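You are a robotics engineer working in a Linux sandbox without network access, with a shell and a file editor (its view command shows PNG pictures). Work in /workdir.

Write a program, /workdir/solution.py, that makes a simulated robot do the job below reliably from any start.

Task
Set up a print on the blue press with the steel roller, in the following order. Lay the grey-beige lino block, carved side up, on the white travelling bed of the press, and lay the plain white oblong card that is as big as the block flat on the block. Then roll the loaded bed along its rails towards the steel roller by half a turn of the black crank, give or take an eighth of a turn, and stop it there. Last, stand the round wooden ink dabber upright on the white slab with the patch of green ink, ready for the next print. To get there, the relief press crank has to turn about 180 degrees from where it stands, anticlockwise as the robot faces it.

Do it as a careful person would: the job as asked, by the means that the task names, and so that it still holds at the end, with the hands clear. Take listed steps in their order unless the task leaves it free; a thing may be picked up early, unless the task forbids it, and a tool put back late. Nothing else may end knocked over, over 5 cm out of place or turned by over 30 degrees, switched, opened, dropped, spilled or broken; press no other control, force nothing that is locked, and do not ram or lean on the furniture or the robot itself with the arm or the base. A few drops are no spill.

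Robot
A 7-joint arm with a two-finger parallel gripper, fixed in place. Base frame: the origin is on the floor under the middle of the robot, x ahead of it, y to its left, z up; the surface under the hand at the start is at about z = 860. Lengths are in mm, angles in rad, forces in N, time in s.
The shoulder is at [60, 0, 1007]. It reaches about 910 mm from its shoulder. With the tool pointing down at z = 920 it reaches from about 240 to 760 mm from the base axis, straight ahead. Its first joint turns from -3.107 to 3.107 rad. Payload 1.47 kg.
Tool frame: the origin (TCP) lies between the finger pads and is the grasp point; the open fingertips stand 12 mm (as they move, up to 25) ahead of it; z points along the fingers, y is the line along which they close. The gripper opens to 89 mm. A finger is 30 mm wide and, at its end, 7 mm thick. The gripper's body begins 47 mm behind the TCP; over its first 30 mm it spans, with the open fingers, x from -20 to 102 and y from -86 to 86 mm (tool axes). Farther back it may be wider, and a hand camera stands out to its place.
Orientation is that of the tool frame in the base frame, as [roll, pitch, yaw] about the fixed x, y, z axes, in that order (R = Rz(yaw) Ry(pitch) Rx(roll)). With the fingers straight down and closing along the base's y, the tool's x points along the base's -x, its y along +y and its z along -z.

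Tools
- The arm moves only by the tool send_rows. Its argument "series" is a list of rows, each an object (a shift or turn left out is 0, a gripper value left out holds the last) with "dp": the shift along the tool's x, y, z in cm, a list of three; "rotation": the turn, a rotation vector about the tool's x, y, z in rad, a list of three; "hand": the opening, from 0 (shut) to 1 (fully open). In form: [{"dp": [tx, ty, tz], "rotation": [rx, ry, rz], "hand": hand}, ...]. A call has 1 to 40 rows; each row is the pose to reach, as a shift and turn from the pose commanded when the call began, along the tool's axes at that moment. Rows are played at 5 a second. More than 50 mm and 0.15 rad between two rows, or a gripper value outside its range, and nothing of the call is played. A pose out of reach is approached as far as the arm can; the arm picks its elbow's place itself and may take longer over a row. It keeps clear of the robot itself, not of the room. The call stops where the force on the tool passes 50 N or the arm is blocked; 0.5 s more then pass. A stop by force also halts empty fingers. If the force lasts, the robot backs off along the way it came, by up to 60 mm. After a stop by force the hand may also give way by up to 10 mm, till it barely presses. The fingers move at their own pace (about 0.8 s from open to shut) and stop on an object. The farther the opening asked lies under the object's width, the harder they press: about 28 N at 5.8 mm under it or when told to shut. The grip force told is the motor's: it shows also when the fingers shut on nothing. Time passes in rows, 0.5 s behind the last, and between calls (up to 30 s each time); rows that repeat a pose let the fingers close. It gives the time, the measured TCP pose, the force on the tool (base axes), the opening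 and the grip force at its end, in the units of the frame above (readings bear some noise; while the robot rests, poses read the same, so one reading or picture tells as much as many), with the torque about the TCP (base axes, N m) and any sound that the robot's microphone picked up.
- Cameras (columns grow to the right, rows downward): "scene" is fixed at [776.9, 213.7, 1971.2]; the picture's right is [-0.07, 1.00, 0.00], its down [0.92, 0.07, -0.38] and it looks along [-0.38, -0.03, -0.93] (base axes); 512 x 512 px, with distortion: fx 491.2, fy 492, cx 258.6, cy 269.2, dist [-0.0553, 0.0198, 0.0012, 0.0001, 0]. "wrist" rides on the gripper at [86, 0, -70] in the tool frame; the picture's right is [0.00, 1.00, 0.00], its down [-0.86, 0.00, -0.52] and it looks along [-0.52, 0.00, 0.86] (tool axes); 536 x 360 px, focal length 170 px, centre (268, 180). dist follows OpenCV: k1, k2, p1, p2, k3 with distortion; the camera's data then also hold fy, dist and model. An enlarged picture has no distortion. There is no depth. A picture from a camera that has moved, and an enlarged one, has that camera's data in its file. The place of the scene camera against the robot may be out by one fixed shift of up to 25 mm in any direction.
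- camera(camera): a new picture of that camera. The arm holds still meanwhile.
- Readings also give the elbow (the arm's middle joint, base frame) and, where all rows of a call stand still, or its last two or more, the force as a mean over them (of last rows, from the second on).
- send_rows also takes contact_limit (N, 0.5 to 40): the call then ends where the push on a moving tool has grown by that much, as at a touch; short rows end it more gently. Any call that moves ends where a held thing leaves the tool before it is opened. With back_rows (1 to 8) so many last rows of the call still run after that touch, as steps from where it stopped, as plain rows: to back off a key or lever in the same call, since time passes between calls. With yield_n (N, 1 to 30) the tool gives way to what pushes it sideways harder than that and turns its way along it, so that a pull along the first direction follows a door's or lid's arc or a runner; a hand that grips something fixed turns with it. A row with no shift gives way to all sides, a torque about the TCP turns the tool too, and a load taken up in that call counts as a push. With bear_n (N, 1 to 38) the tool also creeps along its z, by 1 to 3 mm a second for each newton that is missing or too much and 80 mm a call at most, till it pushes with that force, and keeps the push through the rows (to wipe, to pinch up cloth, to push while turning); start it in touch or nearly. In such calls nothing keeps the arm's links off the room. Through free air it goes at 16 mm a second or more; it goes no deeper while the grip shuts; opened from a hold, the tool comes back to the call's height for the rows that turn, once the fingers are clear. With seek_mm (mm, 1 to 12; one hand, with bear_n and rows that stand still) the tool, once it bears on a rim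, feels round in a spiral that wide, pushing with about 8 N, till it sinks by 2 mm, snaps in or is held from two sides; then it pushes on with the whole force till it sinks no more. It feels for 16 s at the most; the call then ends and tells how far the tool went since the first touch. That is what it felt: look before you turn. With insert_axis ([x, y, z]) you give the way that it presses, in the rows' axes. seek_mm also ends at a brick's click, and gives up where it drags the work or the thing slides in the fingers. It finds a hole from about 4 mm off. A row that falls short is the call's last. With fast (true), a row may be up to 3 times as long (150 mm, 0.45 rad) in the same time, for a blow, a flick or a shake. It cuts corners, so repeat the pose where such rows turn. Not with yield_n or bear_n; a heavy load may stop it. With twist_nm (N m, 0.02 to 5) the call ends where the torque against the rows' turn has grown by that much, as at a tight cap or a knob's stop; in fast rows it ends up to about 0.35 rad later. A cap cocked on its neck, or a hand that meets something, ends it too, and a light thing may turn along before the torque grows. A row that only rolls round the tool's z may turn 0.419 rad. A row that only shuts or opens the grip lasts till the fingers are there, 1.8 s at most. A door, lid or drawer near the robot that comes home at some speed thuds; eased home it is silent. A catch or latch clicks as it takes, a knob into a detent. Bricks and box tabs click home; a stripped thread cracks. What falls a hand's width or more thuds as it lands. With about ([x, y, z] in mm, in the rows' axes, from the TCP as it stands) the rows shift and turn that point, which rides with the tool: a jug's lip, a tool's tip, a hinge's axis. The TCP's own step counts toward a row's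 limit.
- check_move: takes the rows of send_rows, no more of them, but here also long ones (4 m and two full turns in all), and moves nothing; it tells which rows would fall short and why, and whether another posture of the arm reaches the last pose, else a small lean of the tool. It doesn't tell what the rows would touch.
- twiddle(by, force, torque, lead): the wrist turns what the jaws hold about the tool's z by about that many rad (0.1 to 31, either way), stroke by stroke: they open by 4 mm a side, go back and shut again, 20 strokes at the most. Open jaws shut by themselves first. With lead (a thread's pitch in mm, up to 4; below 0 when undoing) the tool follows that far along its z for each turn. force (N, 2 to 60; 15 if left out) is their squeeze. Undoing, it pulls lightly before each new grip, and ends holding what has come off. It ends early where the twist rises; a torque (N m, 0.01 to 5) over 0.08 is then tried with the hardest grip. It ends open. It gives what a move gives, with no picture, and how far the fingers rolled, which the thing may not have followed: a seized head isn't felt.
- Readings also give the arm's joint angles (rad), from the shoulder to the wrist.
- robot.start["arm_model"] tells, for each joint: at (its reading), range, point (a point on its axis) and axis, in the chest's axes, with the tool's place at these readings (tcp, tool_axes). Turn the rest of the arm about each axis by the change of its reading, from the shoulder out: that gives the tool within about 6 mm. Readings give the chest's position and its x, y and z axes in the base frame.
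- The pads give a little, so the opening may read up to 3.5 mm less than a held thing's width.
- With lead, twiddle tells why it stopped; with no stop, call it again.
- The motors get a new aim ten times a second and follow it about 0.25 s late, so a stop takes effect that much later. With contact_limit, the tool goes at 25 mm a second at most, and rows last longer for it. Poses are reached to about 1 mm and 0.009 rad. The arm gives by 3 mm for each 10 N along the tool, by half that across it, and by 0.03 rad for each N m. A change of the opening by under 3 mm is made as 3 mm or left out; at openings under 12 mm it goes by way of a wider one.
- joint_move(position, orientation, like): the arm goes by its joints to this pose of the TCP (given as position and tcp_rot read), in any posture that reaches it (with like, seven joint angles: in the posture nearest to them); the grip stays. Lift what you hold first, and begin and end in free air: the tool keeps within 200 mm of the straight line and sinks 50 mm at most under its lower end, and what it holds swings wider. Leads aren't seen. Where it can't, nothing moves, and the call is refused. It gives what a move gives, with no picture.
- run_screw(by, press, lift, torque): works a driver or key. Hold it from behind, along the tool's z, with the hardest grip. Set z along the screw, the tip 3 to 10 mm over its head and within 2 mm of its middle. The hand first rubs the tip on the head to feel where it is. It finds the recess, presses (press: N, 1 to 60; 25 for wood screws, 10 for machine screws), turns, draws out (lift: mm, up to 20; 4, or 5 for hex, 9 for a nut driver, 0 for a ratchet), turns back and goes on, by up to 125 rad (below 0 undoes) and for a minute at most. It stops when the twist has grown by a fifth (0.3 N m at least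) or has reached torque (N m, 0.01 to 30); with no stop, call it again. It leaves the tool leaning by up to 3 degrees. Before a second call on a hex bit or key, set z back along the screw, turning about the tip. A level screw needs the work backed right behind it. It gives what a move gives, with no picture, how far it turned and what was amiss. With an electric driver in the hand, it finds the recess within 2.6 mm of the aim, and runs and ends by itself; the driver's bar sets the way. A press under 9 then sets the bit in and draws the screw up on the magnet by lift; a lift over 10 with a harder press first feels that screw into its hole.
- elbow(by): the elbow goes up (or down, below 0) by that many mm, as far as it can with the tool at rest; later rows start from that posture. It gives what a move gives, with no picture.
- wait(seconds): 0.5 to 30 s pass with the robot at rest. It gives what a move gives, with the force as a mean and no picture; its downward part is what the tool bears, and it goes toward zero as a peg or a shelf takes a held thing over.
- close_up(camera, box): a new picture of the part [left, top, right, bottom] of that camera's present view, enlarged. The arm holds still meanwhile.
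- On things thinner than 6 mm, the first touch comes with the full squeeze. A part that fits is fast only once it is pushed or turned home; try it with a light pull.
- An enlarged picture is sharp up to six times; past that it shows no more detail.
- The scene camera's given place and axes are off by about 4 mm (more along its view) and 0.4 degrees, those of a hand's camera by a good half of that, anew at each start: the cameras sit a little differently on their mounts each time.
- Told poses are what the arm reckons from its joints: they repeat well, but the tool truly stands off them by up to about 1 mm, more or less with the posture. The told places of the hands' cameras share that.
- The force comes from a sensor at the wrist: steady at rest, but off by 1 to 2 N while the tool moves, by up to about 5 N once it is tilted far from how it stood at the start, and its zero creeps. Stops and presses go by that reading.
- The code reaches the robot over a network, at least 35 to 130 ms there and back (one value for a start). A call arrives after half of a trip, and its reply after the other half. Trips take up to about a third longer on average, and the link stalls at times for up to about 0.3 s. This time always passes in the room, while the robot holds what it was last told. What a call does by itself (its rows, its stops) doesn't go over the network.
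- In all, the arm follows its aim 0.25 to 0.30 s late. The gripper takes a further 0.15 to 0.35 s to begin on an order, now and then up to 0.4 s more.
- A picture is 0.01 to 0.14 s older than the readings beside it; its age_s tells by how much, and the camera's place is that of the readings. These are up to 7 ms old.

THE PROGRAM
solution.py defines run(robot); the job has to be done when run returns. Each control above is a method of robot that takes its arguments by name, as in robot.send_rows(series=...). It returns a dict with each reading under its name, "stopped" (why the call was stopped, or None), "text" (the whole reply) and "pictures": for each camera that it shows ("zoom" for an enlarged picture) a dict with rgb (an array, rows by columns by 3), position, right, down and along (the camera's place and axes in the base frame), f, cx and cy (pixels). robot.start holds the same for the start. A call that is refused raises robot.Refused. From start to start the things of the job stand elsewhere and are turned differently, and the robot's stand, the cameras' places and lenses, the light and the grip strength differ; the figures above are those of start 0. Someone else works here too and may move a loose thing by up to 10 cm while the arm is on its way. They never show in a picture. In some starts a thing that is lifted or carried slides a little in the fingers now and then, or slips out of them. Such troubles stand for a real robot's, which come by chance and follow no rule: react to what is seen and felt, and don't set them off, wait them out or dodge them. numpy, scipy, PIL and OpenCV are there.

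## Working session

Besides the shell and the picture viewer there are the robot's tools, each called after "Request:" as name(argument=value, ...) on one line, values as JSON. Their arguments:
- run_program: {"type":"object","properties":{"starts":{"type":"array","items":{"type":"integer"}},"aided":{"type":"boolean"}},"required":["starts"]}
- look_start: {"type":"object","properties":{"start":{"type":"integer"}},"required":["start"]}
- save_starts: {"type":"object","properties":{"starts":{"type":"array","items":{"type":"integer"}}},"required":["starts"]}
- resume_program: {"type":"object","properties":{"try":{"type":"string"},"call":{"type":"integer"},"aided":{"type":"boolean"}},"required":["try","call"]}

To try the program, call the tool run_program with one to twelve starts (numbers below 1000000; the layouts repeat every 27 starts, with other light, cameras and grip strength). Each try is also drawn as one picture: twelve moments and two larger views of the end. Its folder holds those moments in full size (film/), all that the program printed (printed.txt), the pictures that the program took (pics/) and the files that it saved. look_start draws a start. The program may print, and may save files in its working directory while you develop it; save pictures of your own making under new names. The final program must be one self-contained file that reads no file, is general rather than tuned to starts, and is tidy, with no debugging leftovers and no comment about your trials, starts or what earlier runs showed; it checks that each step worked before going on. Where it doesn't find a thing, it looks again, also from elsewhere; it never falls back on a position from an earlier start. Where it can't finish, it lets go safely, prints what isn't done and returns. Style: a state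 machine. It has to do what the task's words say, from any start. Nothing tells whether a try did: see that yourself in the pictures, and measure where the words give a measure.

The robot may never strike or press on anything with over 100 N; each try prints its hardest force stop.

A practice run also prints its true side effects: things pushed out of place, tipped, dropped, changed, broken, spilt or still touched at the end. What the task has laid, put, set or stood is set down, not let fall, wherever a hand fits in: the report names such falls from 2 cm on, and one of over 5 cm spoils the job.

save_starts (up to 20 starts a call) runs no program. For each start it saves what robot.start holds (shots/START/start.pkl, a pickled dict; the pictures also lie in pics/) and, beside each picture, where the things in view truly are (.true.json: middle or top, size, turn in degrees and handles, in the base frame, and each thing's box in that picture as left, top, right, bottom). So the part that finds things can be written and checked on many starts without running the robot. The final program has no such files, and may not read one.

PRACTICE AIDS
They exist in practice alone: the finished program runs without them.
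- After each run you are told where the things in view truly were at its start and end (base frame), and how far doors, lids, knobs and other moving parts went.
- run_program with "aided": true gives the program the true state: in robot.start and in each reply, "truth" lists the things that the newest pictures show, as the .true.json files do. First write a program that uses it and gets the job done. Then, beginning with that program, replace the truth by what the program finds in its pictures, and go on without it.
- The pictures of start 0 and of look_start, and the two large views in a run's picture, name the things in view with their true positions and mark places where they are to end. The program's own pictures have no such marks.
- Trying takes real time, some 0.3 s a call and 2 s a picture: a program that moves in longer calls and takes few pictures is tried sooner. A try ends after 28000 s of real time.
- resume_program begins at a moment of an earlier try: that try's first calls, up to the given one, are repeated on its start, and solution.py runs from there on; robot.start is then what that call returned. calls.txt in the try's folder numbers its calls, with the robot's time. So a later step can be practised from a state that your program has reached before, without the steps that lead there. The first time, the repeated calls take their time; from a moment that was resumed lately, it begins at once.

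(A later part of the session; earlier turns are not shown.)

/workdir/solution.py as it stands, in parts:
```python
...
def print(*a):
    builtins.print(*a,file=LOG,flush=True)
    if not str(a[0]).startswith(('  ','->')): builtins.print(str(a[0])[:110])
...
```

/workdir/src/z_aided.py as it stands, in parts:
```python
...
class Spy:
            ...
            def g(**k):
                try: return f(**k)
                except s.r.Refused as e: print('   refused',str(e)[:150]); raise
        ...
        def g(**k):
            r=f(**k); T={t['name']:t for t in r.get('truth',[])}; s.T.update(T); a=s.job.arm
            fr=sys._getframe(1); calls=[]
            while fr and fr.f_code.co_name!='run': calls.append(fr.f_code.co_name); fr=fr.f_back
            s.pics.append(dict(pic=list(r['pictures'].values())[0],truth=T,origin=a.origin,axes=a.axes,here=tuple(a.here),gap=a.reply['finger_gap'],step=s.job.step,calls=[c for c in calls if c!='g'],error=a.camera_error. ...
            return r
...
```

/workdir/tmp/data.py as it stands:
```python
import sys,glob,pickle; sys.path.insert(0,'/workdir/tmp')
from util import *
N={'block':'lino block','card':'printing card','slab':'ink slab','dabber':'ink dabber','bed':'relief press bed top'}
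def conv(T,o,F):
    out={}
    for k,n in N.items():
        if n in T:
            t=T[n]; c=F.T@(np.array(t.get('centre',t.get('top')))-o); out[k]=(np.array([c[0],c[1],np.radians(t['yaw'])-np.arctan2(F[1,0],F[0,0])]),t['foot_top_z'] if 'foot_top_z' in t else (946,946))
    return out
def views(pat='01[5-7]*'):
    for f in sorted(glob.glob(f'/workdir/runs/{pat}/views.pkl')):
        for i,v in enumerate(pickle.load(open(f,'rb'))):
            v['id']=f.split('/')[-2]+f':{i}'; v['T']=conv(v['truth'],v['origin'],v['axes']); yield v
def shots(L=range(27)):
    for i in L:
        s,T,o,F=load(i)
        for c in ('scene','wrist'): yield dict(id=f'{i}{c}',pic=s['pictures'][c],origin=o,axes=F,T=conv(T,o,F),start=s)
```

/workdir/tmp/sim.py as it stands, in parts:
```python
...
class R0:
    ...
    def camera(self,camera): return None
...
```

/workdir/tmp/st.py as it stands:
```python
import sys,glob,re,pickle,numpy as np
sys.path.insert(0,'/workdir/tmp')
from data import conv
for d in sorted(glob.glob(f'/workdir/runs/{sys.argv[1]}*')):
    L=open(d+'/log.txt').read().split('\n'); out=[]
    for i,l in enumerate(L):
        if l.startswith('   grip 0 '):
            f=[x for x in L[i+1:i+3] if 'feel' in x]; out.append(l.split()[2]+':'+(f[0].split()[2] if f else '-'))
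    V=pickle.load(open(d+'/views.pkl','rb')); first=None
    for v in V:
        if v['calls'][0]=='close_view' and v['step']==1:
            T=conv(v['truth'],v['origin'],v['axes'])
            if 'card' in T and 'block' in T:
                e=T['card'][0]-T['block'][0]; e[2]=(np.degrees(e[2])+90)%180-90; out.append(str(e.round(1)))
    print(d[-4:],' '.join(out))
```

```bash
cd /workdir; python tmp/st.py 023; for s in 1122 1124 1128 1130; do echo == $s; sed -n '/step 1/,$p' runs/023_start$s/log.txt | grep -vE "approach [0-9]|grip|find_|check_" | cut -c1-190; done; grep -h "move t=" runs/023*/log.txt | cut -c1-170
```

```text
1117 5.7:1.6 0.9:4.8 26.4:-0.9 [0. 0. 0.]
1122 5.6:2.5 0.8:10.7 26.9:7.5 26.3:-0.9 [ 5. 14. -1.] [ 5. 12.  0.] [ 5. 12.  0.] [ 5. 12.  0.] [ 5. 12.  0.] [ 5. -1.  0.]
1123 5.4:1.4 0.7:0.5 26.9:-0.8 [ 1. -1. -1.]
1124 5.6:6.5 0.8:8.5 26.8:-0.7 [-9.2 14.9  1. ] [-10.6  13.5  -1. ] [-9.9  0.  -0. ] [-13.4  -0.7  -0. ] [-14.1   0.   -0. ] [ 0.  0. -1.]
1125 5.6:0.8 0.8:1.3 26.5:-1.2 [ 4. -1. -1.]
1127 5.5:0.1 0.8:-0.4 26.8:-1.2 [ 0.7 20.5 -2. ] [ 0.7 12.   0. ] [0. 0. 0.]
1128 5.5:-0.1 0.8:1.9 26.5:-0.6 [ 2.1 -0.7 -1. ]
1129 5.5:0.0 0.8:5.4 26.5:-1.0 [-5.7 -1.4 -1. ] [ 0.  -1.4 -2. ]
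1130 5.6:4.6 0.9:12.5 26.4:9.2 26.9:-0.6 [28.3  8.5 -3. ] [-0.7  3.5  2. ] [-0.7 -0.7  0. ]
1131 5.6:0.2 0.7:0.7 26.5:-1.3 [ 0.7 -0.7 -1. ]
1132 5.7:1.5 0.8:1.0 26.5:-1.1 [ 2. -1.  0.]
1133 5.5:1.4 0.8:1.7 26.8:-1.1 [ 1. -1.  0.]
== 1122
-> slide_sheet (step 1, t=168)
   feel True 0.1
  bench True card [  -9.7 -286.4    0.8] z860 err [ 0.7  0.1 -0.4] z860 t0 edge -377.3
-> slide_sheet (step 1, t=195)
   feel True -0.3
  bench True card [   8.6 -354.7   21.5] z860 err [ 0.8 -0.3 -0.6] z860 t0 edge -378.9
-> slide_sheet (step 1, t=220)
   feel True -0.4
  bench True card [  11.  -363.7   18.7] z860 err [ 0.2 -0.3 -0.5] z860 t0 edge -379.1
-> lay_sheet (step 1, t=244)
   feel True 10.7
  bed True card [-161.    14.7   -2.5] z952 err [ 1.2 -0.5  0.3] z952 t0 | block [-166.7    0.3   -0.5] z946 err [ 0.4 -0.8  1.3] z946 t0
-> square_sheet (step 1, t=283)
   feel True -0.2
  bed True card [-161.     9.6   -1.7] z952 err [ 1.1 -1.5  0.1] z952 t0 | block [-166.7   -2.7   -1.7] z946 err [ 0.4 -1.8  0.1] z946 t0
-> square_sheet (step 1, t=306)
   feel True -0.5
  bed True card [-161.1    6.7   -1.7] z952 err [ 1.1 -1.5  0.1] z952 t0 | block [-166.7   -4.2   -0.7] z946 err [ 0.4 -0.3  1.1] z946 t0
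-> square_sheet (step 1, t=329)
   feel True -0.1
  bed True card [-161.1    4.7   -1.7] z952 err [ 1.  -1.4  0.2] z952 t0 | block [-166.7   -7.2   -1.7] z946 err [ 0.4 -1.3  0.2] z946 t0
-> square_sheet (step 1, t=352)
   feel True -0.2
  bed True card [-161.4    2.3   -1.9] z952 err [ 1.7 -0.8 -0. ] z952 t0 | block [-166.7  -10.2   -1.9] z946 err [ 1.4 -1.3 -0. ] z946 t0
-> square_sheet (step 1, t=374)
   feel True -0.2
  bed True card [-161.7  -11.8   -2.1] z952 err [ 1.4 -1.  -0.2] z952 t0 | block [-166.7  -11.7   -2.1] z946 err [ 1.4 -1.8 -0.2] z946 t0
  crank 1 bed -161.8 frame err [-1.1  1.6] 0.1 true crank 0.0
-> turn_crank (step 2, t=402)
  crank 178 bed -75.0 frame err [-1.1  1.6] 0.1 true crank 179.0
  bench True slab [ 208.9 -296.8   84.3] z860 err [ 1.2 -1.   0.2] z860 t0 edge -377.2
  bench True dabber [-154.  -173.2    0. ] z860 err [0.7 0.7 0. ] z860 t0 edge -377.4
  dabber [-154.  -173.2    0. ] z860 err [0.7 0.7 0. ] z860 t0
-> move_dabber (step 3, t=445)
   feel True 7.5
  bench True slab [ 208.4 -296.8   84.4] z860 err [ 0.8 -0.9  0.2] z860 t0 edge -377.1
  dabber [ 188.4 -297.8    0. ] z868 err [1.8 1.1 0. ] z868 t0
-> move_dabber (step 3, t=483)
   feel True -0.9
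  bench True slab [ 208.7 -296.8   84.4] z860 err [ 1.1 -0.9  0.3] z860 t0 edge -376.8
  dabber [ 207.7 -296.8    0. ] z868 err [ 1.1  1.1 -0. ] z868 t0
-> finish (step 4, t=517)
Done: the block and the card lie on the bed, the crank is turned and the dabber stands on the ink.
== 1124
-> slide_sheet (step 1, t=135)
   feel True 0.1
  bench True card [-111.5 -361.7   22.4] z860 err [-0.7  0.3  0.5] z860 t0 edge -380.0
-> lay_sheet (step 1, t=161)
   feel True 8.5
  bed True card [-183.6   16.5    1. ] z952 err [-0.8  0.1  0.2] z952 t0 | block [-173.5    1.1    0. ] z946 err [ 0.1 -0.6  0.2] z946 t0
-> square_sheet (step 1, t=202)
   feel True -0.2
  bed True card [-184.    13.4    0.4] z952 err [ 0.1 -0.3  0.5] z952 t0 | block [-173.5   -0.4    0.4] z946 err [ 0.1 -0.6 -0.5] z946 t0
-> square_sheet (step 1, t=226)
   feel True -0.5
  bed True card [-183.9   -1.9    0.6] z952 err [-0.4 -0.7 -0.3] z952 t0 | block [-173.5   -1.9    0.6] z946 err [ 0.1 -0.7 -0.3] z946 t0
-> square_sheet (step 1, t=250)
   feel True -0.6
  bed True card [-184.7   -1.9    1. ] z952 err [-0.5 -0.   0.1] z952 t0 | block [-170.5   -1.9    1. ] z946 err [ 0.3 -0.7  0.1] z946 t0
-> square_sheet (step 1, t=274)
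   feel True -0.6
  bed True card [-182.7   -1.3    1.2] z952 err [-0.6 -0.1  0.3] z952 t0 | block [-167.5   -0.4    0.2] z946 err [ 0.5  0.8 -0.7] z946 t0
-> square_sheet (step 1, t=298)
   feel True -1.1
  bed True card [-165.5   -1.2    0. ] z952 err [-0.4  0.   0.2] z952 t0 | block [-166.    -0.4    0. ] z946 err [-0.9  0.8 -0.8] z946 t0
  crank -1 bed -162.7 frame err [ 0.3 -0.2] -0.1 true crank 0.0
-> turn_crank (step 2, t=328)
  crank 177 bed -76.2 frame err [ 0.3 -0.2] -0.1 true crank 177.7
  bench True slab [ 236.2 -288.3   -9.9] z860 err [-0.4  0.3  0.2] z860 t0 edge -379.5
  bench True dabber [-290.  -154.5    0. ] z860 err [-0.1  0.6 -0. ] z860 t0 edge -378.9
  dabber [-290.  -154.5    0. ] z860 err [-0.1  0.6 -0. ] z860 t0
-> move_dabber (step 3, t=372)
   feel True -0.7
  bench True slab [ 235.9 -288.6   -9.9] z860 err [-0.6  0.   0.2] z860 t0 edge -379.7
  dabber [ 235.9 -287.6    0. ] z868 err [ 0.8  2.4 -0. ] z868 t0
-> finish (step 4, t=413)
Done: the block and the card lie on the bed, the crank is turned and the dabber stands on the ink.
== 1128
-> slide_sheet (step 1, t=111)
   feel True 0.6
  bench True card [-113.2 -355.2   20.8] z860 err [ 0.7  1.  -0.1] z860 t0 edge -380.7
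-> slide_sheet (step 1, t=137)
   feel True 0.8
  bench True card [-109.6 -365.    20.7] z860 err [ 0.1  1.1 -0.2] z860 t0 edge -380.4
-> lay_sheet (step 1, t=160)
   feel True 1.9
  bed True card [-165.8    1.8   -0.6] z952 err [0.3 0.7 0.5] z952 t0 | block [-169.1    1.9   -0.6] z946 err [-0.9  0.2 -0.5] z946 t0
  crank -2 bed -163.0 frame err [ 0.  -1.5] -0.1 true crank 0.0
-> turn_crank (step 2, t=203)
  crank 178 bed -75.5 frame err [ 0.  -1.5] -0.1 true crank 178.4
  bench True slab [ 299.5 -222.7  -25. ] z860 err [0.9 0.9 0.1] z860 t0 edge -381.9
  bench True dabber [-308.   -92.9    0. ] z860 err [24.5 12.4  0. ] z860 t0 edge -379.3
  dabber [-308.   -92.9    0. ] z860 err [24.5 12.4  0. ] z860 t0
-> move_dabber (step 3, t=246)
   approach None/42 q [ 1.2 -0.1 -0.5  1.6  0.2  1.6  1.5]
   approach None/42 q [ 1.2 -0.1 -0.5  1.6  0.2  1.6  1.5]
   approach None/42 q [ 1.2 -0.1 -0.5  1.6  0.2  1.6  1.5]
   approach None/42 q [ 1.2 -0.1 -0.5  1.6  0.2  1.6  1.5]
move_dabber: no way for the arm to move the dabber
  bench True slab [ 299.5 -222.2  -24.9] z860 err [0.8 1.4 0.2] z860 t0 edge -381.6
  bench True dabber [-334.  -102.6    0. ] z860 err [-1.5  2.7  0. ] z860 t0 edge -379.0
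  dabber [-334.  -102.6    0. ] z860 err [-1.5  2.7  0. ] z860 t0
-> move_dabber (step 3, t=272)
   feel True -0.6
  bench True slab [ 299.4 -222.6  -24.9] z860 err [0.8 0.9 0.2] z860 t0 edge -381.6
  dabber [ 300.4 -219.6    0. ] z868 err [1.8 2.5 0. ] z868 t0
-> finish (step 4, t=320)
Done: the block and the card lie on the bed, the crank is turned and the dabber stands on the ink.
== 1130
-> slide_sheet (step 1, t=111)
   feel True -0.2
  bench True card [  -4.  -285.1   -0.2] z860 err [ 0.3 -0.7 -0.2] z860 t0 edge -379.3
-> slide_sheet (step 1, t=148)
   feel True 0.0
  bench True card [  16.2 -355.6   20.6] z860 err [ 0.6 -0.4 -0.5] z860 t0 edge -380.7
-> slide_sheet (step 1, t=174)
   feel True 0.1
  bench True card [  20.9 -366.2   26.8] z860 err [ 0.3 -0.5 -0.3] z860 t0 edge -384.5
-> lay_sheet (step 1, t=198)
   feel True 12.5
  bed True card [-140.3    9.5   -3.3] z952 err [ 0.6 -0.8 -0.4] z952 t0 | block [-169.7    1.6   -1.3] z946 err [-0.4 -0.2 -1.4] z946 t0
-> square_sheet (step 1, t=239)
   feel True -1.1
  bed True card [-170.2    5.8    2.2] z952 err [ 0.4 -0.3  0.1] z952 t0 | block [-169.7    1.6    0.2] z946 err [ 0.3 -0.9  0.1] z946 t0
-> square_sheet (step 1, t=267)
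   feel True -0.4
  bed True card [-170.7    0.7    0.5] z952 err [ 0.7 -0.4  0.4] z952 t0 | block [-169.7    1.6   -0.5] z946 err [ 1.  -0.2 -0.6] z946 t0
  crank -1 bed -163.1 frame err [0.5 0.5] 0.0 true crank 0.0
-> turn_crank (step 2, t=296)
  crank 179 bed -75.0 frame err [0.5 0.5] 0.0 true crank 179.6
  bench True slab [ 293.  -318.8  -59.7] z860 err [ 0.2 -0.6  0.3] z860 t0 edge -379.6
  bench True dabber [-261.  -315.6    0. ] z860 err [-0.1  0.9  0. ] z860 t0 edge -379.6
  dabber [-261.  -315.6    0. ] z860 err [-0.1  0.9  0. ] z860 t0
-> move_dabber (step 3, t=337)
   feel True 9.2
  bench True slab [ 292.8 -318.8  -59.6] z860 err [ 0.  -0.7  0.4] z860 t0 edge -379.5
  dabber [ 272.8 -319.8    0. ] z868 err [1.2 2.6 0. ] z868 t0
-> move_dabber (step 3, t=378)
   feel True -0.6
  bench True slab [ 292.9 -318.7  -59.5] z860 err [ 0.1 -0.5  0.4] z860 t0 edge -379.4
  dabber [ 292.9 -318.7    0. ] z868 err [1.6 2.3 0. ] z868 t0
-> finish (step 4, t=414)
Done: the block and the card lie on the bed, the crank is turned and the dabber stands on the ink.
```

```bash
cd /workdir; for d in runs/02[0-3]*; do grep -A4 "> square_sheet" $d/log.txt | grep -E "approach|bed True" | cut -c1-175 | sed -E 's/ q .*//; s/z9.. err \[[^]]*\] z9.. t.//g' | paste - - | sed "s/^/${d: -4} /"; done
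```

```text
1107    approach 10/60	  bed True card [-175.2   11.5   -1. ]  | block [-171.7   -0.1   -1. ] 
1107    approach 10/60	  bed True card [-174.9    9.8   -0.8]  | block [-171.7   -1.6   -0.8] 
1107    approach 6/60	  bed True card [-174.9   -2.8   -0.7]  | block [-171.7   -3.1   -0.7] 
1112    approach 10/60	  bed True block [-151.7   -0.2    0.5]  | 
1112    approach 6/60	  bed True block [-169.4    0.5    0.1]  | 
1116    approach 12/60	  bed True card [-175.4   -0.4   -0.1]  | block [-175.6    2.2    0.9] 
1122    approach 10/60	  bed True card [-161.     9.6   -1.7]  | block [-166.7   -2.7   -1.7] 
1122    approach 10/60	  bed True card [-161.1    6.7   -1.7]  | block [-166.7   -4.2   -0.7] 
1122    approach 10/60	  bed True card [-161.1    4.7   -1.7]  | block [-166.7   -7.2   -1.7] 
1122    approach 10/60	  bed True card [-161.4    2.3   -1.9]  | block [-166.7  -10.2   -1.9] 
1122    approach 10/60	  bed True card [-161.7  -11.8   -2.1]  | block [-166.7  -11.7   -2.1] 
1124    approach 10/60	  bed True card [-184.    13.4    0.4]  | block [-173.5   -0.4    0.4] 
1124    approach 10/60	  bed True card [-183.9   -1.9    0.6]  | block [-173.5   -1.9    0.6] 
1124    approach 5/60	  bed True card [-184.7   -1.9    1. ]  | block [-170.5   -1.9    1. ] 
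1124    approach 5/60	  bed True card [-182.7   -1.3    1.2]  | block [-167.5   -0.4    0.2] 
1124    approach 29/60	  bed True card [-165.5   -1.2    0. ]  | block [-166.    -0.4    0. ] 
1127    approach 10/60	  bed True card [-166.3   13.3   -1. ]  | block [-167.     0.6   -1. ] 
1127    approach 10/60	  bed True card [-166.8   -0.4   -1. ]  | block [-167.    -0.9   -1. ] 
1129    approach 29/60	  bed True card [-164.2   -0.1   -2.6]  | block [-164.8    1.    -0.6] 
1130    approach 20/60	  bed True card [-170.2    5.8    2.2]  | block [-169.7    1.6    0.2] 
1130    approach 10/60	  bed True card [-170.7    0.7    0.5]  | block [-169.7    1.6   -0.5] grep: runs/021_start1107/log.txt: No such file or directory
```

```bash
cd /workdir; cat tmp/z_probe.py; awk '{ if ($0 ~ /^ *[0-9]/) print }' runs/023_start1122/calls.txt | sed -n '160,200p' | cut -c1-150
```

```text
def run(robot):
    s=robot.start; print(s['text'][:300])
    r=robot.camera(camera='scene')
    print(r['position'],r['tcp_rot'],r['finger_gap'])
    for t in r['truth']:
        if t['name'] in ('printing card','lino block'): print(t)
160 286.4 s send_rows
161 287.5 s joint_move
162 287.6 s check_move
163 290.6 s send_rows
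164 291.7 s send_rows
165 294.6 s send_rows
166 298.2 s send_rows
167 299.6 s send_rows
168 303.2 s send_rows
169 304.3 s joint_move
170 304.4 s check_move
171 306.1 s send_rows
172 306.2 s camera
173 306.3 s close_up
174 309.3 s send_rows
175 310.3 s joint_move
176 310.4 s check_move
177 313.4 s send_rows
178 314.6 s send_rows
179 317.4 s send_rows
180 321.0 s send_rows
181 322.3 s send_rows
182 326.0 s send_rows
183 327.1 s joint_move
184 327.2 s check_move
185 329.0 s send_rows
186 329.1 s camera
187 329.1 s close_up
188 332.4 s send_rows
189 333.5 s joint_move
190 333.5 s check_move
191 336.5 s send_rows
192 337.7 s send_rows
193 340.5 s send_rows
194 343.6 s send_rows
195 345.0 s send_rows
196 348.7 s send_rows
197 349.8 s joint_move
198 349.9 s check_move
199 351.6 s send_rows
200 351.7 s camera
```

```bash
cd /workdir; cat > tmp/z_probe2.py <<'EOF'
import numpy as np
from scipy.spatial.transform import Rotation
LIFT=1.5
def run(robot):
    r=robot.start
    def go(d):
        R=Rotation.from_euler('xyz',r['tcp_rot']).as_matrix()
        return robot.send_rows(series=[{'dp':(R.T@np.array(d)/10).tolist()}]*3)
    p0=np.array(r['position'])+[0,0,LIFT]
    for s in [0,6,9,11,13,15,17,19,21,23.5,17]:
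        r=go(p0+[-s,0,0]-np.array(r['position']))
        c=robot.close_up(camera='scene',box=[60,170,160,270]) if s in(15,21) else robot.camera(camera='wrist')
        T={t['name']:t for t in c['truth']}
        k,b=T.get('printing card'),T.get('lino block')
        print(s,np.round(np.array(r['position'])-p0,1),r['ft_force'],k and (k['centre'],k['tilt'],k['foot_top_z']),b and b['centre'])
EOF
cp tmp/z_probe2.py solution.py
```

```text
(no output)
```

Request:
resume_program(try="runs/023_start1122", call=179, aided=true)

```text
start 1122: the program ran to its end; ended at 331 s after 22 calls; force stops 0; side effects: none; picture: runs/024_start1122/film.png
truly, at the start (base frame, mm): lino block middle [434.0, -294.0, 863.0], turned -95.0 degrees; relief press bed top top [670.0, -97.0, 946.0], turned -90.0 degrees; printing card middle [380.0, -130.0, 860.0], turned -89.0 degrees; relief press crank middle [662.0, -260.0, 984.0], turned to 0.0 degrees (shut 0.0, open 667.0); ink dabber middle [495.0, -106.0, 907.0], turned 19.0 degrees; ink slab middle [372.0, -468.0, 864.0], turned 174.0 degrees
truly, at the end (base frame, mm): lino block middle [665.0, -94.0, 949.0], turned -92.0 degrees; printing card middle [665.0, -99.0, 953.0], turned -92.0 degrees; relief press crank middle [662.0, -260.0, 984.0], turned to 0.0 degrees (shut 0.0, open 667.0); ink dabber middle [495.0, -106.0, 907.0], turned 19.0 degrees; ink slab middle [372.0, -468.0, 864.0], turned 174.0 degrees; relief press bed middle [670.0, -97.0, 940.0], slid to 0.0 (shut 0.0, open 326.0); ninth drying rack leaf middle [693.0, 330.0, 980.0], turned to -0.0 degrees (shut 0.0, open 40.0); poster painting middle [670.0, 330.0, 984.0], its own corners [[558.0, 449.0, 984.0], [583.0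, 191.0, 983.0], [782.0, 211.0, 984.0], [757.0, 469.0, 983.0]], 100% lying open; eighth drying rack leaf middle [693.0, 330.0, 895.0], turned to -0.0 degrees (shut 0.0, open 40.0); poster painting middle [670.0, 330.0, 899.0], its own corners [[564.0, 455.0, 899.0], [576.0, 196.0, 898.0], [776.0, 205.0, 899.0], [764.0, 464.0, 899.0]], 100% lying open; tenth drying rack leaf middle [693.0, 330.0, 1065.0], turned to -0.0 degrees (shut 0.0, open 40.0)
truly, parts that move: relief press crank turns from 0 (shut) to 667 (open) degrees: 0 at the start, 0 to 0 on the way, 0 at the end; relief press bed slides from 0 (shut) to 326 (open) mm: 0 at the start, 0 to 0 on the way, 0 at the end; lino drawer slides from 0 (shut) to 416 (open) mm: 0 at the start, 0 to 0 on the way, 0 at the end; tenth drying rack leaf turns from 0 (shut) to 40 (open) degrees: -0 at the start, -0 to -0 on the way, -0 at the end; ninth drying rack leaf turns from 0 (shut) to 40 (open) degrees: -0 at the start, -0 to -0 on the way, -0 at the end; eighth drying rack leaf turns from 0 (shut) to 40 (open) degrees: -0 at the start, -0 to -0 on the way, -0 at the end; card drawer slides from 0 (shut) to 416 (open) mm: 0 at the start, 0 to 0 on the way, 0 at the end; seventh drying rack leaf turns from 0 (shut) to 40 (open) degrees: -0 at the start, -0 to -0 on the way, -0 at the end
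0 [ 0.   0.3 -0.5] [0.0, -0.2, 0.3] ([680.0, -99.0, 953.0], 0, [952.0, 953.0]) [668.0, -94.0, 949.0]
6 [-5.4 -0.4  0.6] [-0.3, -0.4, 0.4] ([680.0, -99.0, 953.0], 0, [952.0, 953.0]) [668.0, -94.0, 949.0]
9 [-8.9  0.  -0.6] [-0.2, -0.8, 0.2] ([679.0, -99.0, 953.0], 0, [952.0, 953.0]) [668.0, -94.0, 949.0]
11 [-11.    0.1   0.7] [-0.2, -0.4, 0.5] ([677.0, -99.0, 953.0], 0, [952.0, 953.0]) [668.0, -94.0, 949.0]
13 [-13.3   0.5  -0.3] [0.0, -0.6, 0.0] ([674.0, -99.0, 953.0], 0, [952.0, 953.0]) [668.0, -94.0, 949.0]
15 [-15.3  -0.4  -0.6] [0.0, -0.4, 0.3] ([672.0, -99.0, 953.0], 0, [952.0, 953.0]) [668.0, -94.0, 949.0]
17 [-16.7   0.2   0.5] [-0.1, -0.5, 0.1] ([672.0, -99.0, 953.0], 0, [952.0, 953.0]) [668.0, -94.0, 949.0]
19 [-18.9  -1.1   0.6] [-0.2, -0.4, 0.1] ([669.0, -99.0, 953.0], 0, [952.0, 953.0]) [668.0, -94.0, 949.0]
21 [-20.9   0.9  -0.8] [0.4, -0.3, 0.4] ([667.0, -98.0, 953.0], 0, [952.0, 953.0]) [667.0, -94.0, 949.0]
23.5 [-23.5  -0.5   0.5] [0.5, -0.7, 0.8] ([665.0, -99.0, 953.0], 0, [952.0, 953.0]) [665.0, -94.0, 949.0]
17 [-17.1   0.6  -0.6] [-0.4, -0.2, 0.0] ([665.0, -99.0, 953.0], 0, [952.0, 953.0]) [665.0, -94.0, 949.0]
```

```bash
cd /workdir; cat > solution.py <<'EOF'
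import numpy as np
from scipy.spatial.transform import Rotation
def run(robot):
    r=robot.start
    R=Rotation.from_euler('xyz',r['tcp_rot']).as_matrix()
    ds=[[0,0,1.5]]+[[-s,0,1.5] for s in (3,6,9,12,15,18,18)]
    r=robot.send_rows(series=[{'dp':(R.T@np.array(d)/10).tolist()} for d in ds])
    c=robot.camera(camera='wrist')
    T={t['name']:t for t in c['truth']}
    k,b=T.get('printing card'),T.get('lino block')
    print(r['position'],r['ft_force'],k and (k['centre'],k['tilt'],k['foot_top_z']),b and b['centre'])
    robot.close_up(camera='wrist',box=[200,150,340,290])
EOF
grep -n "^180\|^179" runs/023_start1122/calls.txt
```

```text
179:179 317.4 s send_rows
180:180 321.0 s send_rows
```

Request:
resume_program(try="runs/023_start1122", call=179, aided=true)

```text
start 1122: the program ran to its end; ended at 320 s after 3 calls; force stops 0; side effects: print paper is still touched; picture: runs/025_start1122/film.png
truly, at the start (base frame, mm): lino block middle [434.0, -294.0, 863.0], turned -95.0 degrees; relief press bed top top [670.0, -97.0, 946.0], turned -90.0 degrees; printing card middle [380.0, -130.0, 860.0], turned -89.0 degrees; relief press crank middle [662.0, -260.0, 984.0], turned to 0.0 degrees (shut 0.0, open 667.0); ink dabber middle [495.0, -106.0, 907.0], turned 19.0 degrees; ink slab middle [372.0, -468.0, 864.0], turned 174.0 degrees
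truly, at the end (base frame, mm): lino block middle [667.0, -94.0, 949.0], turned -92.0 degrees; printing card middle [684.0, -99.0, 979.0], turned -92.0 degrees; relief press crank middle [662.0, -260.0, 984.0], turned to 0.0 degrees (shut 0.0, open 667.0); ink dabber middle [495.0, -106.0, 907.0], turned 19.0 degrees; ink slab middle [372.0, -468.0, 864.0], turned 174.0 degrees; relief press bed middle [670.0, -97.0, 940.0], slid to 0.0 (shut 0.0, open 326.0); ninth drying rack leaf middle [693.0, 330.0, 980.0], turned to -0.0 degrees (shut 0.0, open 40.0); poster painting middle [670.0, 330.0, 984.0], its own corners [[558.0, 449.0, 984.0], [583.0, 191.0, 983.0], [782.0, 211.0, 984.0], [757.0, 469.0, 983.0]], 100% lying open; eighth drying rack leaf middle [693.0, 330.0, 895.0], turned to -0.0 degrees (shut 0.0, open 40.0); poster painting middle [670.0, 330.0, 899.0], its own corners [[564.0, 455.0, 899.0], [576.0, 196.0, 898.0], [776.0, 205.0, 899.0], [764.0, 464.0, 899.0]], 100% lying open; tenth drying rack leaf middle [693.0, 330.0, 1065.0], turned to -0.0 degrees (shut 0.0, open 40.0)
truly, parts that move: relief press crank turns from 0 (shut) to 667 (open) degrees: 0 at the start, 0 to 0 on the way, 0 at the end; relief press bed slides from 0 (shut) to 326 (open) mm: 0 at the start, 0 to 0 on the way, 0 at the end; ninth drying rack leaf turns from 0 (shut) to 40 (open) degrees: -0 at the start, -0 to -0 on the way, -0 at the end; eighth drying rack leaf turns from 0 (shut) to 40 (open) degrees: -0 at the start, -0 to -0 on the way, -0 at the end; tenth drying rack leaf turns from 0 (shut) to 40 (open) degrees: -0 at the start, -0 to -0 on the way, -0 at the end
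[723.1, -102.7, 975.0] [0.3, -0.6, 0.1] ([684.0, -99.0, 979.0], 43, [948.0, 1011.0]) [667.0, -94.0, 949.0]
```

```bash
cd /workdir; cat > solution.py <<'EOF'
import numpy as np
from scipy.spatial.transform import Rotation
def run(robot):
    r=robot.start
    def go(ds,**k):
        nonlocal r
        R=Rotation.from_euler('xyz',r['tcp_rot']).as_matrix()
        if 'bear_n' in k: k['insert_axis']=(-R[2]).tolist()
        r=robot.send_rows(series=[{'dp':(R.T@np.array(d,float)/10).tolist()} for d in ds],**k)
        c=robot.camera(camera='wrist')
        T={t['name']:t for t in c['truth']}
        k,b=T.get('printing card'),T.get('lino block')
        print(r['position'],r['ft_force'],k and (k['centre'],k['yaw'],k['tilt']),b and (b['centre'],b['yaw']))
    go([[0,0,14],[-30,0,14],[-60,0,14],[-60,0,14]])
    go([[0,0,-s] for s in (2,4,6,8,10,12)],contact_limit=2)
    go([[0,0,0]]*3,bear_n=2.5)
    go([[-s,0,0] for s in (3,6,9,12,12,12)],bear_n=2.5)
    go([[0,s,0] for s in (3,6,9,12,12,12)],bear_n=2.5)
    go([[0,-s,0] for s in (3,6,9,12,12,12)],bear_n=1.2)
    go([[s,0,0] for s in (3,6,9,12,12,12)],bear_n=6)
    go([[0,0,20]]*3)
EOF
```

```text
(no output)
```

Request:
resume_program(try="runs/023_start1122", call=179, aided=true)

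```text
start 1122: the program ran to its end; ended at 330 s after 16 calls; force stops 0; side effects: none; picture: runs/026_start1122/film.png
truly, at the start (base frame, mm): lino block middle [434.0, -294.0, 863.0], turned -95.0 degrees; relief press bed top top [670.0, -97.0, 946.0], turned -90.0 degrees; printing card middle [380.0, -130.0, 860.0], turned -89.0 degrees; relief press crank middle [662.0, -260.0, 984.0], turned to 0.0 degrees (shut 0.0, open 667.0); ink dabber middle [495.0, -106.0, 907.0], turned 19.0 degrees; ink slab middle [372.0, -468.0, 864.0], turned 174.0 degrees
truly, at the end (base frame, mm): lino block middle [668.0, -94.0, 949.0], turned -92.0 degrees; printing card middle [680.0, -99.0, 953.0], turned -92.0 degrees; relief press crank middle [662.0, -260.0, 984.0], turned to 0.0 degrees (shut 0.0, open 667.0); ink dabber middle [495.0, -106.0, 907.0], turned 19.0 degrees; ink slab middle [372.0, -468.0, 864.0], turned 174.0 degrees; relief press bed middle [670.0, -97.0, 940.0], slid to 0.0 (shut 0.0, open 326.0); poster painting middle [670.0, 330.0, 984.0], its own corners [[558.0, 449.0, 984.0], [583.0, 191.0, 983.0], [782.0, 211.0, 984.0], [757.0, 469.0, 983.0]], 100% lying open; ninth drying rack leaf middle [693.0, 330.0, 980.0], turned to -0.0 degrees (shut 0.0, open 40.0); tenth drying rack leaf middle [693.0, 330.0, 1065.0], turned to -0.0 degrees (shut 0.0, open 40.0); poster painting middle [670.0, 330.0, 899.0], its own corners [[564.0, 455.0, 899.0], [576.0, 196.0, 898.0], [776.0, 205.0, 899.0], [764.0, 464.0, 899.0]], 100% lying open; eighth drying rack leaf middle [693.0, 330.0, 895.0], turned to -0.0 degrees (shut 0.0, open 40.0)
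truly, parts that move: relief press crank turns from 0 (shut) to 667 (open) degrees: 0 at the start, 0 to 0 on the way, 0 at the end; relief press bed slides from 0 (shut) to 326 (open) mm: 0 at the start, 0 to 0 on the way, 0 at the end; ninth drying rack leaf turns from 0 (shut) to 40 (open) degrees: -0 at the start, -0 to -0 on the way, -0 at the end; eighth drying rack leaf turns from 0 (shut) to 40 (open) degrees: -0 at the start, -0 to -0 on the way, -0 at the end; tenth drying rack leaf turns from 0 (shut) to 40 (open) degrees: -0 at the start, -0 to -0 on the way, -0 at the end
[680.4, -102.3, 988.1] [-0.6, 0.1, 0.4] ([680.0, -99.0, 953.0], -92.0, 0) ([668.0, -94.0, 949.0], -92.0)
[680.6, -102.3, 981.0] [-0.6, -0.3, 1.0] ([680.0, -99.0, 953.0], -92.0, 0) ([668.0, -94.0, 949.0], -92.0)
[680.6, -102.3, 980.9] [-0.3, -0.4, 2.4] ([680.0, -99.0, 953.0], -92.0, 0) ([668.0, -94.0, 949.0], -92.0)
[669.0, -102.6, 980.9] [1.2, -0.8, 2.4] ([679.0, -99.0, 953.0], -92.0, 0) ([667.0, -94.0, 949.0], -92.0)
[668.7, -91.6, 981.1] [-0.4, -1.6, 1.9] ([679.0, -99.0, 953.0], -92.0, 0) ([667.0, -94.0, 949.0], -92.0)
[668.9, -103.1, 981.0] [0.3, -0.1, 1.6] ([679.0, -99.0, 953.0], -92.0, 0) ([667.0, -94.0, 949.0], -92.0)
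[679.9, -103.2, 980.6] [-2.8, -0.7, 5.2] ([680.0, -99.0, 953.0], -92.0, 0) ([668.0, -94.0, 949.0], -92.0)
[681.1, -102.3, 997.3] [0.0, -0.7, 0.0] ([680.0, -99.0, 953.0], -92.0, 0) ([668.0, -94.0, 949.0], -92.0)
```

```bash
cd /workdir; cat > tmp/st2.py <<'EOF'
import sys,glob,re
for pre in sys.argv[1:]:
  for d in sorted(glob.glob(f'/workdir/runs/{pre}*')):
    try: L=open(d+'/log.txt').read().split('\n')
    except: continue
    step=0; blk=None
    for i,l in enumerate(L):
        m=re.search(r'step (\d)',l)
        if m: step=int(m[1])
        if l.startswith('   grip 0 ') and step<2:
            nxt=L[i+1:i+5]; f=[x for x in nxt[:2] if 'feel' in x]; b=[x for x in nxt if x.startswith('  bed True')]
            if f and b:
                nums=[[float(v) for v in g.split()] for g in re.findall(r'(?:card|block) \[([^\]]*)\]',b[0])]
                e=[round(a-c,1) for a,c in zip(nums[0],nums[1] if len(nums)>1 else (-168,0,0))]
                if abs(float(f[0].split()[2]))>2.5 or max(map(abs,e))>4: print(d[-4:],'bc'[step],l.split()[2:],'feel',f[0].split()[2],e, L[i-1].split()[1] )
            else: print(d[-4:],'bc'[step],l.split()[2:],[x[:90] for x in nxt[:1]])
EOF
python tmp/st2.py 020 022 023
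```

```text
1107 b ['5.5', '27.0'] feel 7.5 [-2.2, 1.4, -1.1] 9/16
1107 c ['0.8', '23.3'] feel 4.5 [-3.0, 18.4, 0.0] 9/16
1112 b ['5.6', '27.2'] feel 9.1 [15.1, 16.5, -1.5] 9/16
1112 c ['0.8', '23.2'] ['   move t=264 [-172.1 -264.   965.3] err [  22.2 -240.8  -74.2] f [-0.5  0.3  0.3] gap 0.0']
1108 b ['5.4', '27.1'] feel 4.1 [-3.6, 5.3, -0.1] 12/16
1111 b ['5.5', '22.2'] feel 5.5 [-1.9, 1.8, -0.5] 9/16
1111 c ['0.9', '18.4'] feel 3.1 [-0.3, 0.5, 0.0] 9/16
1113 b ['5.5', '25.7'] feel 18.6 [-5.4, 3.7, 2.9] 9/16
1113 c ['0.7', '22.6'] feel 6.6 [-2.6, 0.2, 0.0] 9/16
1114 b ['5.5', '26.6'] feel 4.0 [0.9, -0.2, -0.1] 9/16
1114 c ['0.9', '23.1'] feel 8.1 [-2.4, -3.0, 1.0] 12/16
1115 b ['5.5', '26.8'] feel 3.0 [-0.5, 3.6, -0.8] 8/16
1116 b ['5.6', '26.8'] feel 9.4 [-4.6, -0.8, 0.6] 12/16
1117 b ['5.7', '21.0'] feel 4.9 [-2.0, 1.7, -0.7] 14/16
1119 b ['5.4', '24.3'] feel 3.8 [-5.2, 4.4, -1.2] 10/16
1117 c ['0.9', '17.1'] feel 4.8 [-0.3, 0.6, 0.0] 9/16
1122 c ['0.8', '23.3'] feel 10.7 [5.7, 14.4, -2.0] 9/16
1124 b ['5.6', '27.5'] feel 6.5 [-5.5, 1.1, 0.3] 12/16
1124 c ['0.8', '23.9'] feel 8.5 [-10.1, 15.4, 1.0] 9/16
1125 c ['0.8', '23.1'] feel 1.3 [4.2, -0.9, -1.0] 9/16
1127 c ['0.8', '18.7'] feel -0.4 [0.5, 20.4, -2.0] 12/16
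1129 c ['0.8', '23.3'] feel 5.4 [-6.1, 0.3, 0.0] 12/16
1130 b ['5.6', '27.2'] feel 4.6 [-0.2, 0.1, -0.2] 13/16
1130 c ['0.9', '23.3'] feel 12.5 [29.4, 7.9, -2.0] 13/16
```

```bash
cd /workdir; cat > tmp/z_probe3.py <<'EOF'
import numpy as np
from scipy.spatial.transform import Rotation
def run(robot):
    r=robot.start
    R=Rotation.from_euler('xyz',r['tcp_rot']).as_matrix()
    p0=np.array(r['position'])
    a=R[:,0]*[1,1,0]; a/=-np.linalg.norm(a)
    def go(ds):
        nonlocal r
        R=Rotation.from_euler('xyz',r['tcp_rot']).as_matrix()
        r=robot.send_rows(series=[{'dp':(R.T@(p0+s*a+[0,0,z]-r['position'])/10).tolist()} for s,z in ds+ds[-1:]])
        c=robot.camera(camera='wrist')
        T={t['name']:t for t in c['truth']}
        k,b=T.get('printing card'),T.get('lino block')
        print(ds[-1],k and (k['centre'],k['tilt']),b and b['centre'])
    go([(0,1.5),(3,1.5),(6,1.5)])
    #STROKE
EOF
sed 's/#STROKE/go([(s,1.5) for s in np.arange(7,13.)]); go([(s,1.5) for s in np.arange(13,19.)]); go([(14,1.5),(14,20)])/' tmp/z_probe3.py > solution.py
```

```text
(no output)
```

Request:
resume_program(try="runs/023_start1122", call=179, aided=true)

```text
start 1122: the program ran to its end; ended at 324 s after 8 calls; force stops 0; side effects: none; picture: runs/027_start1122/film.png
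truly, at the start (base frame, mm): lino block middle [434.0, -294.0, 863.0], turned -95.0 degrees; relief press bed top top [670.0, -97.0, 946.0], turned -90.0 degrees; printing card middle [380.0, -130.0, 860.0], turned -89.0 degrees; relief press crank middle [662.0, -260.0, 984.0], turned to 0.0 degrees (shut 0.0, open 667.0); ink dabber middle [495.0, -106.0, 907.0], turned 19.0 degrees; ink slab middle [372.0, -468.0, 864.0], turned 174.0 degrees
truly, at the end (base frame, mm): lino block middle [668.0, -94.0, 949.0], turned -92.0 degrees; printing card middle [670.0, -99.0, 953.0], turned -92.0 degrees; relief press crank middle [662.0, -260.0, 984.0], turned to 0.0 degrees (shut 0.0, open 667.0); ink dabber middle [495.0, -106.0, 907.0], turned 19.0 degrees; ink slab middle [372.0, -468.0, 864.0], turned 174.0 degrees; relief press bed middle [670.0, -97.0, 940.0], slid to 0.0 (shut 0.0, open 326.0); ninth drying rack leaf middle [693.0, 330.0, 980.0], turned to -0.0 degrees (shut 0.0, open 40.0); poster painting middle [670.0, 330.0, 984.0], its own corners [[558.0, 449.0, 984.0], [583.0, 191.0, 983.0], [782.0, 211.0, 984.0], [757.0, 469.0, 983.0]], 100% lying open; tenth drying rack leaf middle [693.0, 330.0, 1065.0], turned to -0.0 degrees (shut 0.0, open 40.0); eighth drying rack leaf middle [693.0, 330.0, 895.0], turned to -0.0 degrees (shut 0.0, open 40.0); poster painting middle [670.0, 330.0, 899.0], its own corners [[564.0, 455.0, 899.0], [576.0, 196.0, 898.0], [776.0, 205.0, 899.0], [764.0, 464.0, 899.0]], 100% lying open
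truly, parts that move: relief press crank turns from 0 (shut) to 667 (open) degrees: 0 at the start, 0 to 0 on the way, 0 at the end; relief press bed slides from 0 (shut) to 326 (open) mm: 0 at the start, 0 to 0 on the way, 0 at the end; ninth drying rack leaf turns from 0 (shut) to 40 (open) degrees: -0 at the start, -0 to -0 on the way, -0 at the end; eighth drying rack leaf turns from 0 (shut) to 40 (open) degrees: -0 at the start, -0 to -0 on the way, -0 at the end; tenth drying rack leaf turns from 0 (shut) to 40 (open) degrees: -0 at the start, -0 to -0 on the way, -0 at the end
(6, 1.5) ([680.0, -99.0, 953.0], 0) [668.0, -94.0, 949.0]
(np.float64(12.0), 1.5) ([676.0, -99.0, 953.0], 0) [668.0, -94.0, 949.0]
(np.float64(18.0), 1.5) ([670.0, -99.0, 953.0], 0) [668.0, -94.0, 949.0]
(14, 20) ([670.0, -99.0, 953.0], 0) [668.0, -94.0, 949.0]
```

```bash
cd /workdir; for s in 1124 1127; do echo $s; grep -E "square_sheet" runs/023_start$s/log.txt | tr '\n' ' '; echo; awk '{printf "%s:%s%s ", $1, $2, substr($4,1,2)}' runs/023_start$s/calls.txt | tr ' ' '\n' | awk -F: -v lo=$([ $s = 1124 ] && echo 202 || echo 0) '$2+0>lo && $2+0<lo+66 && lo>0' | tr '\n' ' '; echo; done
sed 's/#STROKE/go([(s,1.5) for s in np.arange(7,21.)]); go([(14,1.5),(14,20)])/' tmp/z_probe3.py > solution.py
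```

```text
1124
-> square_sheet (step 1, t=202) -> square_sheet (step 1, t=226) -> square_sheet (step 1, t=250) -> square_sheet (step 1, t=274) -> square_sheet (step 1, t=298) 
117:205.3se 118:206.5jo 119:206.6ch 120:209.7se 121:211.0se 122:213.9se 123:217.6se 124:219.0se 125:222.8se 126:224.2jo 127:224.3ch 128:226.2se 129:226.3ca 130:226.4cl 131:229.8se 132:230.9jo 133:231.1ch 134:234.3se 135:235.6se 136:238.5se 137:242.0se 138:243.4se 139:247.2se 140:248.4jo 141:248.5ch 142:250.4se 143:250.5ca 144:250.6cl 145:253.9se 146:255.4jo 147:255.5ch 148:258.2se 149:259.5se 150:262.4se 151:265.9se 152:267.3se 
1127
-> square_sheet (step 1, t=254) -> square_sheet (step 1, t=278) 
```

Request:
resume_program(try="runs/023_start1122", call=193, aided=true)

```text
start 1122: the program ran to its end; ended at 347 s after 6 calls; force stops 0; side effects: none; picture: runs/028_start1122/film.png
truly, at the start (base frame, mm): lino block middle [434.0, -294.0, 863.0], turned -95.0 degrees; relief press bed top top [670.0, -97.0, 946.0], turned -90.0 degrees; printing card middle [380.0, -130.0, 860.0], turned -89.0 degrees; relief press crank middle [662.0, -260.0, 984.0], turned to 0.0 degrees (shut 0.0, open 667.0); ink dabber middle [495.0, -106.0, 907.0], turned 19.0 degrees; ink slab middle [372.0, -468.0, 864.0], turned 174.0 degrees
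truly, at the end (base frame, mm): lino block middle [665.0, -94.0, 949.0], turned -92.0 degrees; printing card middle [666.0, -99.0, 953.0], turned -91.0 degrees; relief press crank middle [662.0, -260.0, 984.0], turned to 0.0 degrees (shut 0.0, open 667.0); ink dabber middle [495.0, -106.0, 907.0], turned 19.0 degrees; ink slab middle [372.0, -468.0, 864.0], turned 174.0 degrees; relief press bed middle [670.0, -97.0, 940.0], slid to 0.0 (shut 0.0, open 326.0); ninth drying rack leaf middle [693.0, 330.0, 980.0], turned to -0.0 degrees (shut 0.0, open 40.0); poster painting middle [670.0, 330.0, 984.0], its own corners [[558.0, 449.0, 984.0], [583.0, 191.0, 983.0], [782.0, 211.0, 984.0], [757.0, 469.0, 983.0]], 100% lying open; tenth drying rack leaf middle [693.0, 330.0, 1065.0], turned to -0.0 degrees (shut 0.0, open 40.0); eighth drying rack leaf middle [693.0, 330.0, 895.0], turned to -0.0 degrees (shut 0.0, open 40.0); poster painting middle [670.0, 330.0, 899.0], its own corners [[564.0, 455.0, 899.0], [576.0, 196.0, 898.0], [776.0, 205.0, 899.0], [764.0, 464.0, 899.0]], 100% lying open
truly, parts that move: relief press crank turns from 0 (shut) to 667 (open) degrees: 0 at the start, 0 to 0 on the way, 0 at the end; relief press bed slides from 0 (shut) to 326 (open) mm: 0 at the start, 0 to 0 on the way, 0 at the end; ninth drying rack leaf turns from 0 (shut) to 40 (open) degrees: -0 at the start, -0 to -0 on the way, -0 at the end; eighth drying rack leaf turns from 0 (shut) to 40 (open) degrees: -0 at the start, -0 to -0 on the way, -0 at the end; tenth drying rack leaf turns from 0 (shut) to 40 (open) degrees: -0 at the start, -0 to -0 on the way, -0 at the end
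(6, 1.5) ([677.0, -99.0, 953.0], 0) [665.0, -94.0, 949.0]
(np.float64(20.0), 1.5) ([666.0, -99.0, 953.0], 0) [665.0, -94.0, 949.0]
(14, 20) ([666.0, -99.0, 953.0], 0) [665.0, -94.0, 949.0]
```

```bash
cd /workdir; sed 's/#STROKE/go([(s,1.5) for s in np.arange(7,20.)]); go([(14,1.5),(14,20)])/; s/^    a=R.*/    a=np.array([.707,-.707,0])/' tmp/z_probe3.py > solution.py
```

```text
(no output)
```

Request:
resume_program(try="runs/023_start1124", call=150, aided=true)

```text
start 1124: the program ran to its end; ended at 269 s after 6 calls; force stops 0; side effects: none; picture: runs/029_start1124/film.png
truly, at the start (base frame, mm): lino block middle [586.0, 33.0, 863.0], turned -142.0 degrees; relief press bed top top [613.0, 405.0, 946.0], turned -45.0 degrees; printing card middle [431.0, 177.0, 860.0], turned -44.0 degrees; relief press crank middle [722.0, 284.0, 984.0], turned to 0.0 degrees (shut 0.0, open 667.0); ink dabber middle [413.0, 385.0, 907.0], turned -24.0 degrees; ink slab middle [692.0, -81.0, 864.0], turned 125.0 degrees
truly, at the end (base frame, mm): lino block middle [604.0, 412.0, 949.0], turned 136.0 degrees; relief press bed top top [613.0, 405.0, 946.0], turned -45.0 degrees; printing card middle [604.0, 412.0, 953.0], turned -44.0 degrees; relief press crank middle [722.0, 284.0, 984.0], turned to 0.0 degrees (shut 0.0, open 667.0); ink dabber middle [413.0, 385.0, 907.0], turned -24.0 degrees; ink slab middle [692.0, -81.0, 864.0], turned 125.0 degrees; relief press bed middle [613.0, 405.0, 940.0], slid to 0.0 (shut 0.0, open 326.0); poster painting middle [311.0, 707.0, 984.0], its own corners [[147.0, 712.0, 984.0], [349.0, 547.0, 983.0], [475.0, 702.0, 984.0], [274.0, 867.0, 983.0]], 100% lying open; ninth drying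 rack leaf middle [328.0, 724.0, 980.0], turned to -0.0 degrees (shut 0.0, open 40.0); tenth drying rack leaf middle [328.0, 724.0, 1065.0], turned to -0.0 degrees (shut 0.0, open 40.0); poster painting middle [311.0, 707.0, 899.0], its own corners [[148.0, 721.0, 899.0], [340.0, 546.0, 898.0], [475.0, 693.0, 899.0], [283.0, 869.0, 899.0]], 100% lying open; eighth drying rack leaf middle [328.0, 724.0, 895.0], turned to -0.0 degrees (shut 0.0, open 40.0); seventh drying rack leaf middle [328.0, 724.0, 810.0], turned to -0.0 degrees (shut 0.0, open 40.0); poster painting middle [311.0, 707.0, 729.0], its own corners [[147.0, 706.0, 729.0], [355.0, 549.0, 729.0], [475.0, 708.0, 729.0], [268.0, 865.0, 729.0]], 100% lying open; sixth drying rack leaf middle [328.0, 724.0, 725.0], turned to -0.0 degrees (shut 0.0, open 40.0)
truly, parts that move: relief press crank turns from 0 (shut) to 667 (open) degrees: 0 at the start, 0 to 0 on the way, 0 at the end; relief press bed slides from 0 (shut) to 326 (open) mm: 0 at the start, 0 to 0 on the way, 0 at the end; lino drawer slides from 0 (shut) to 416 (open) mm: 0 at the start, 0 to 0 on the way, 0 at the end; tenth drying rack leaf turns from 0 (shut) to 40 (open) degrees: -0 at the start, -0 to -0 on the way, -0 at the end; ninth drying rack leaf turns from 0 (shut) to 40 (open) degrees: -0 at the start, -0 to -0 on the way, -0 at the end; eighth drying rack leaf turns from 0 (shut) to 40 (open) degrees: -0 at the start, -0 to -0 on the way, -0 at the end; card drawer slides from 0 (shut) to 416 (open) mm: 0 at the start, 0 to 0 on the way, 0 at the end; flower press platen slides from 0 (shut) to 33 (open) mm: 0 at the start, 0 to 0 on the way, 0 at the end
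(6, 1.5) ([597.0, 419.0, 953.0], 0) [604.0, 412.0, 949.0]
(np.float64(19.0), 1.5) ([604.0, 412.0, 953.0], 0) [604.0, 412.0, 949.0]
(14, 20) ([604.0, 412.0, 953.0], 0) [604.0, 412.0, 949.0]
```

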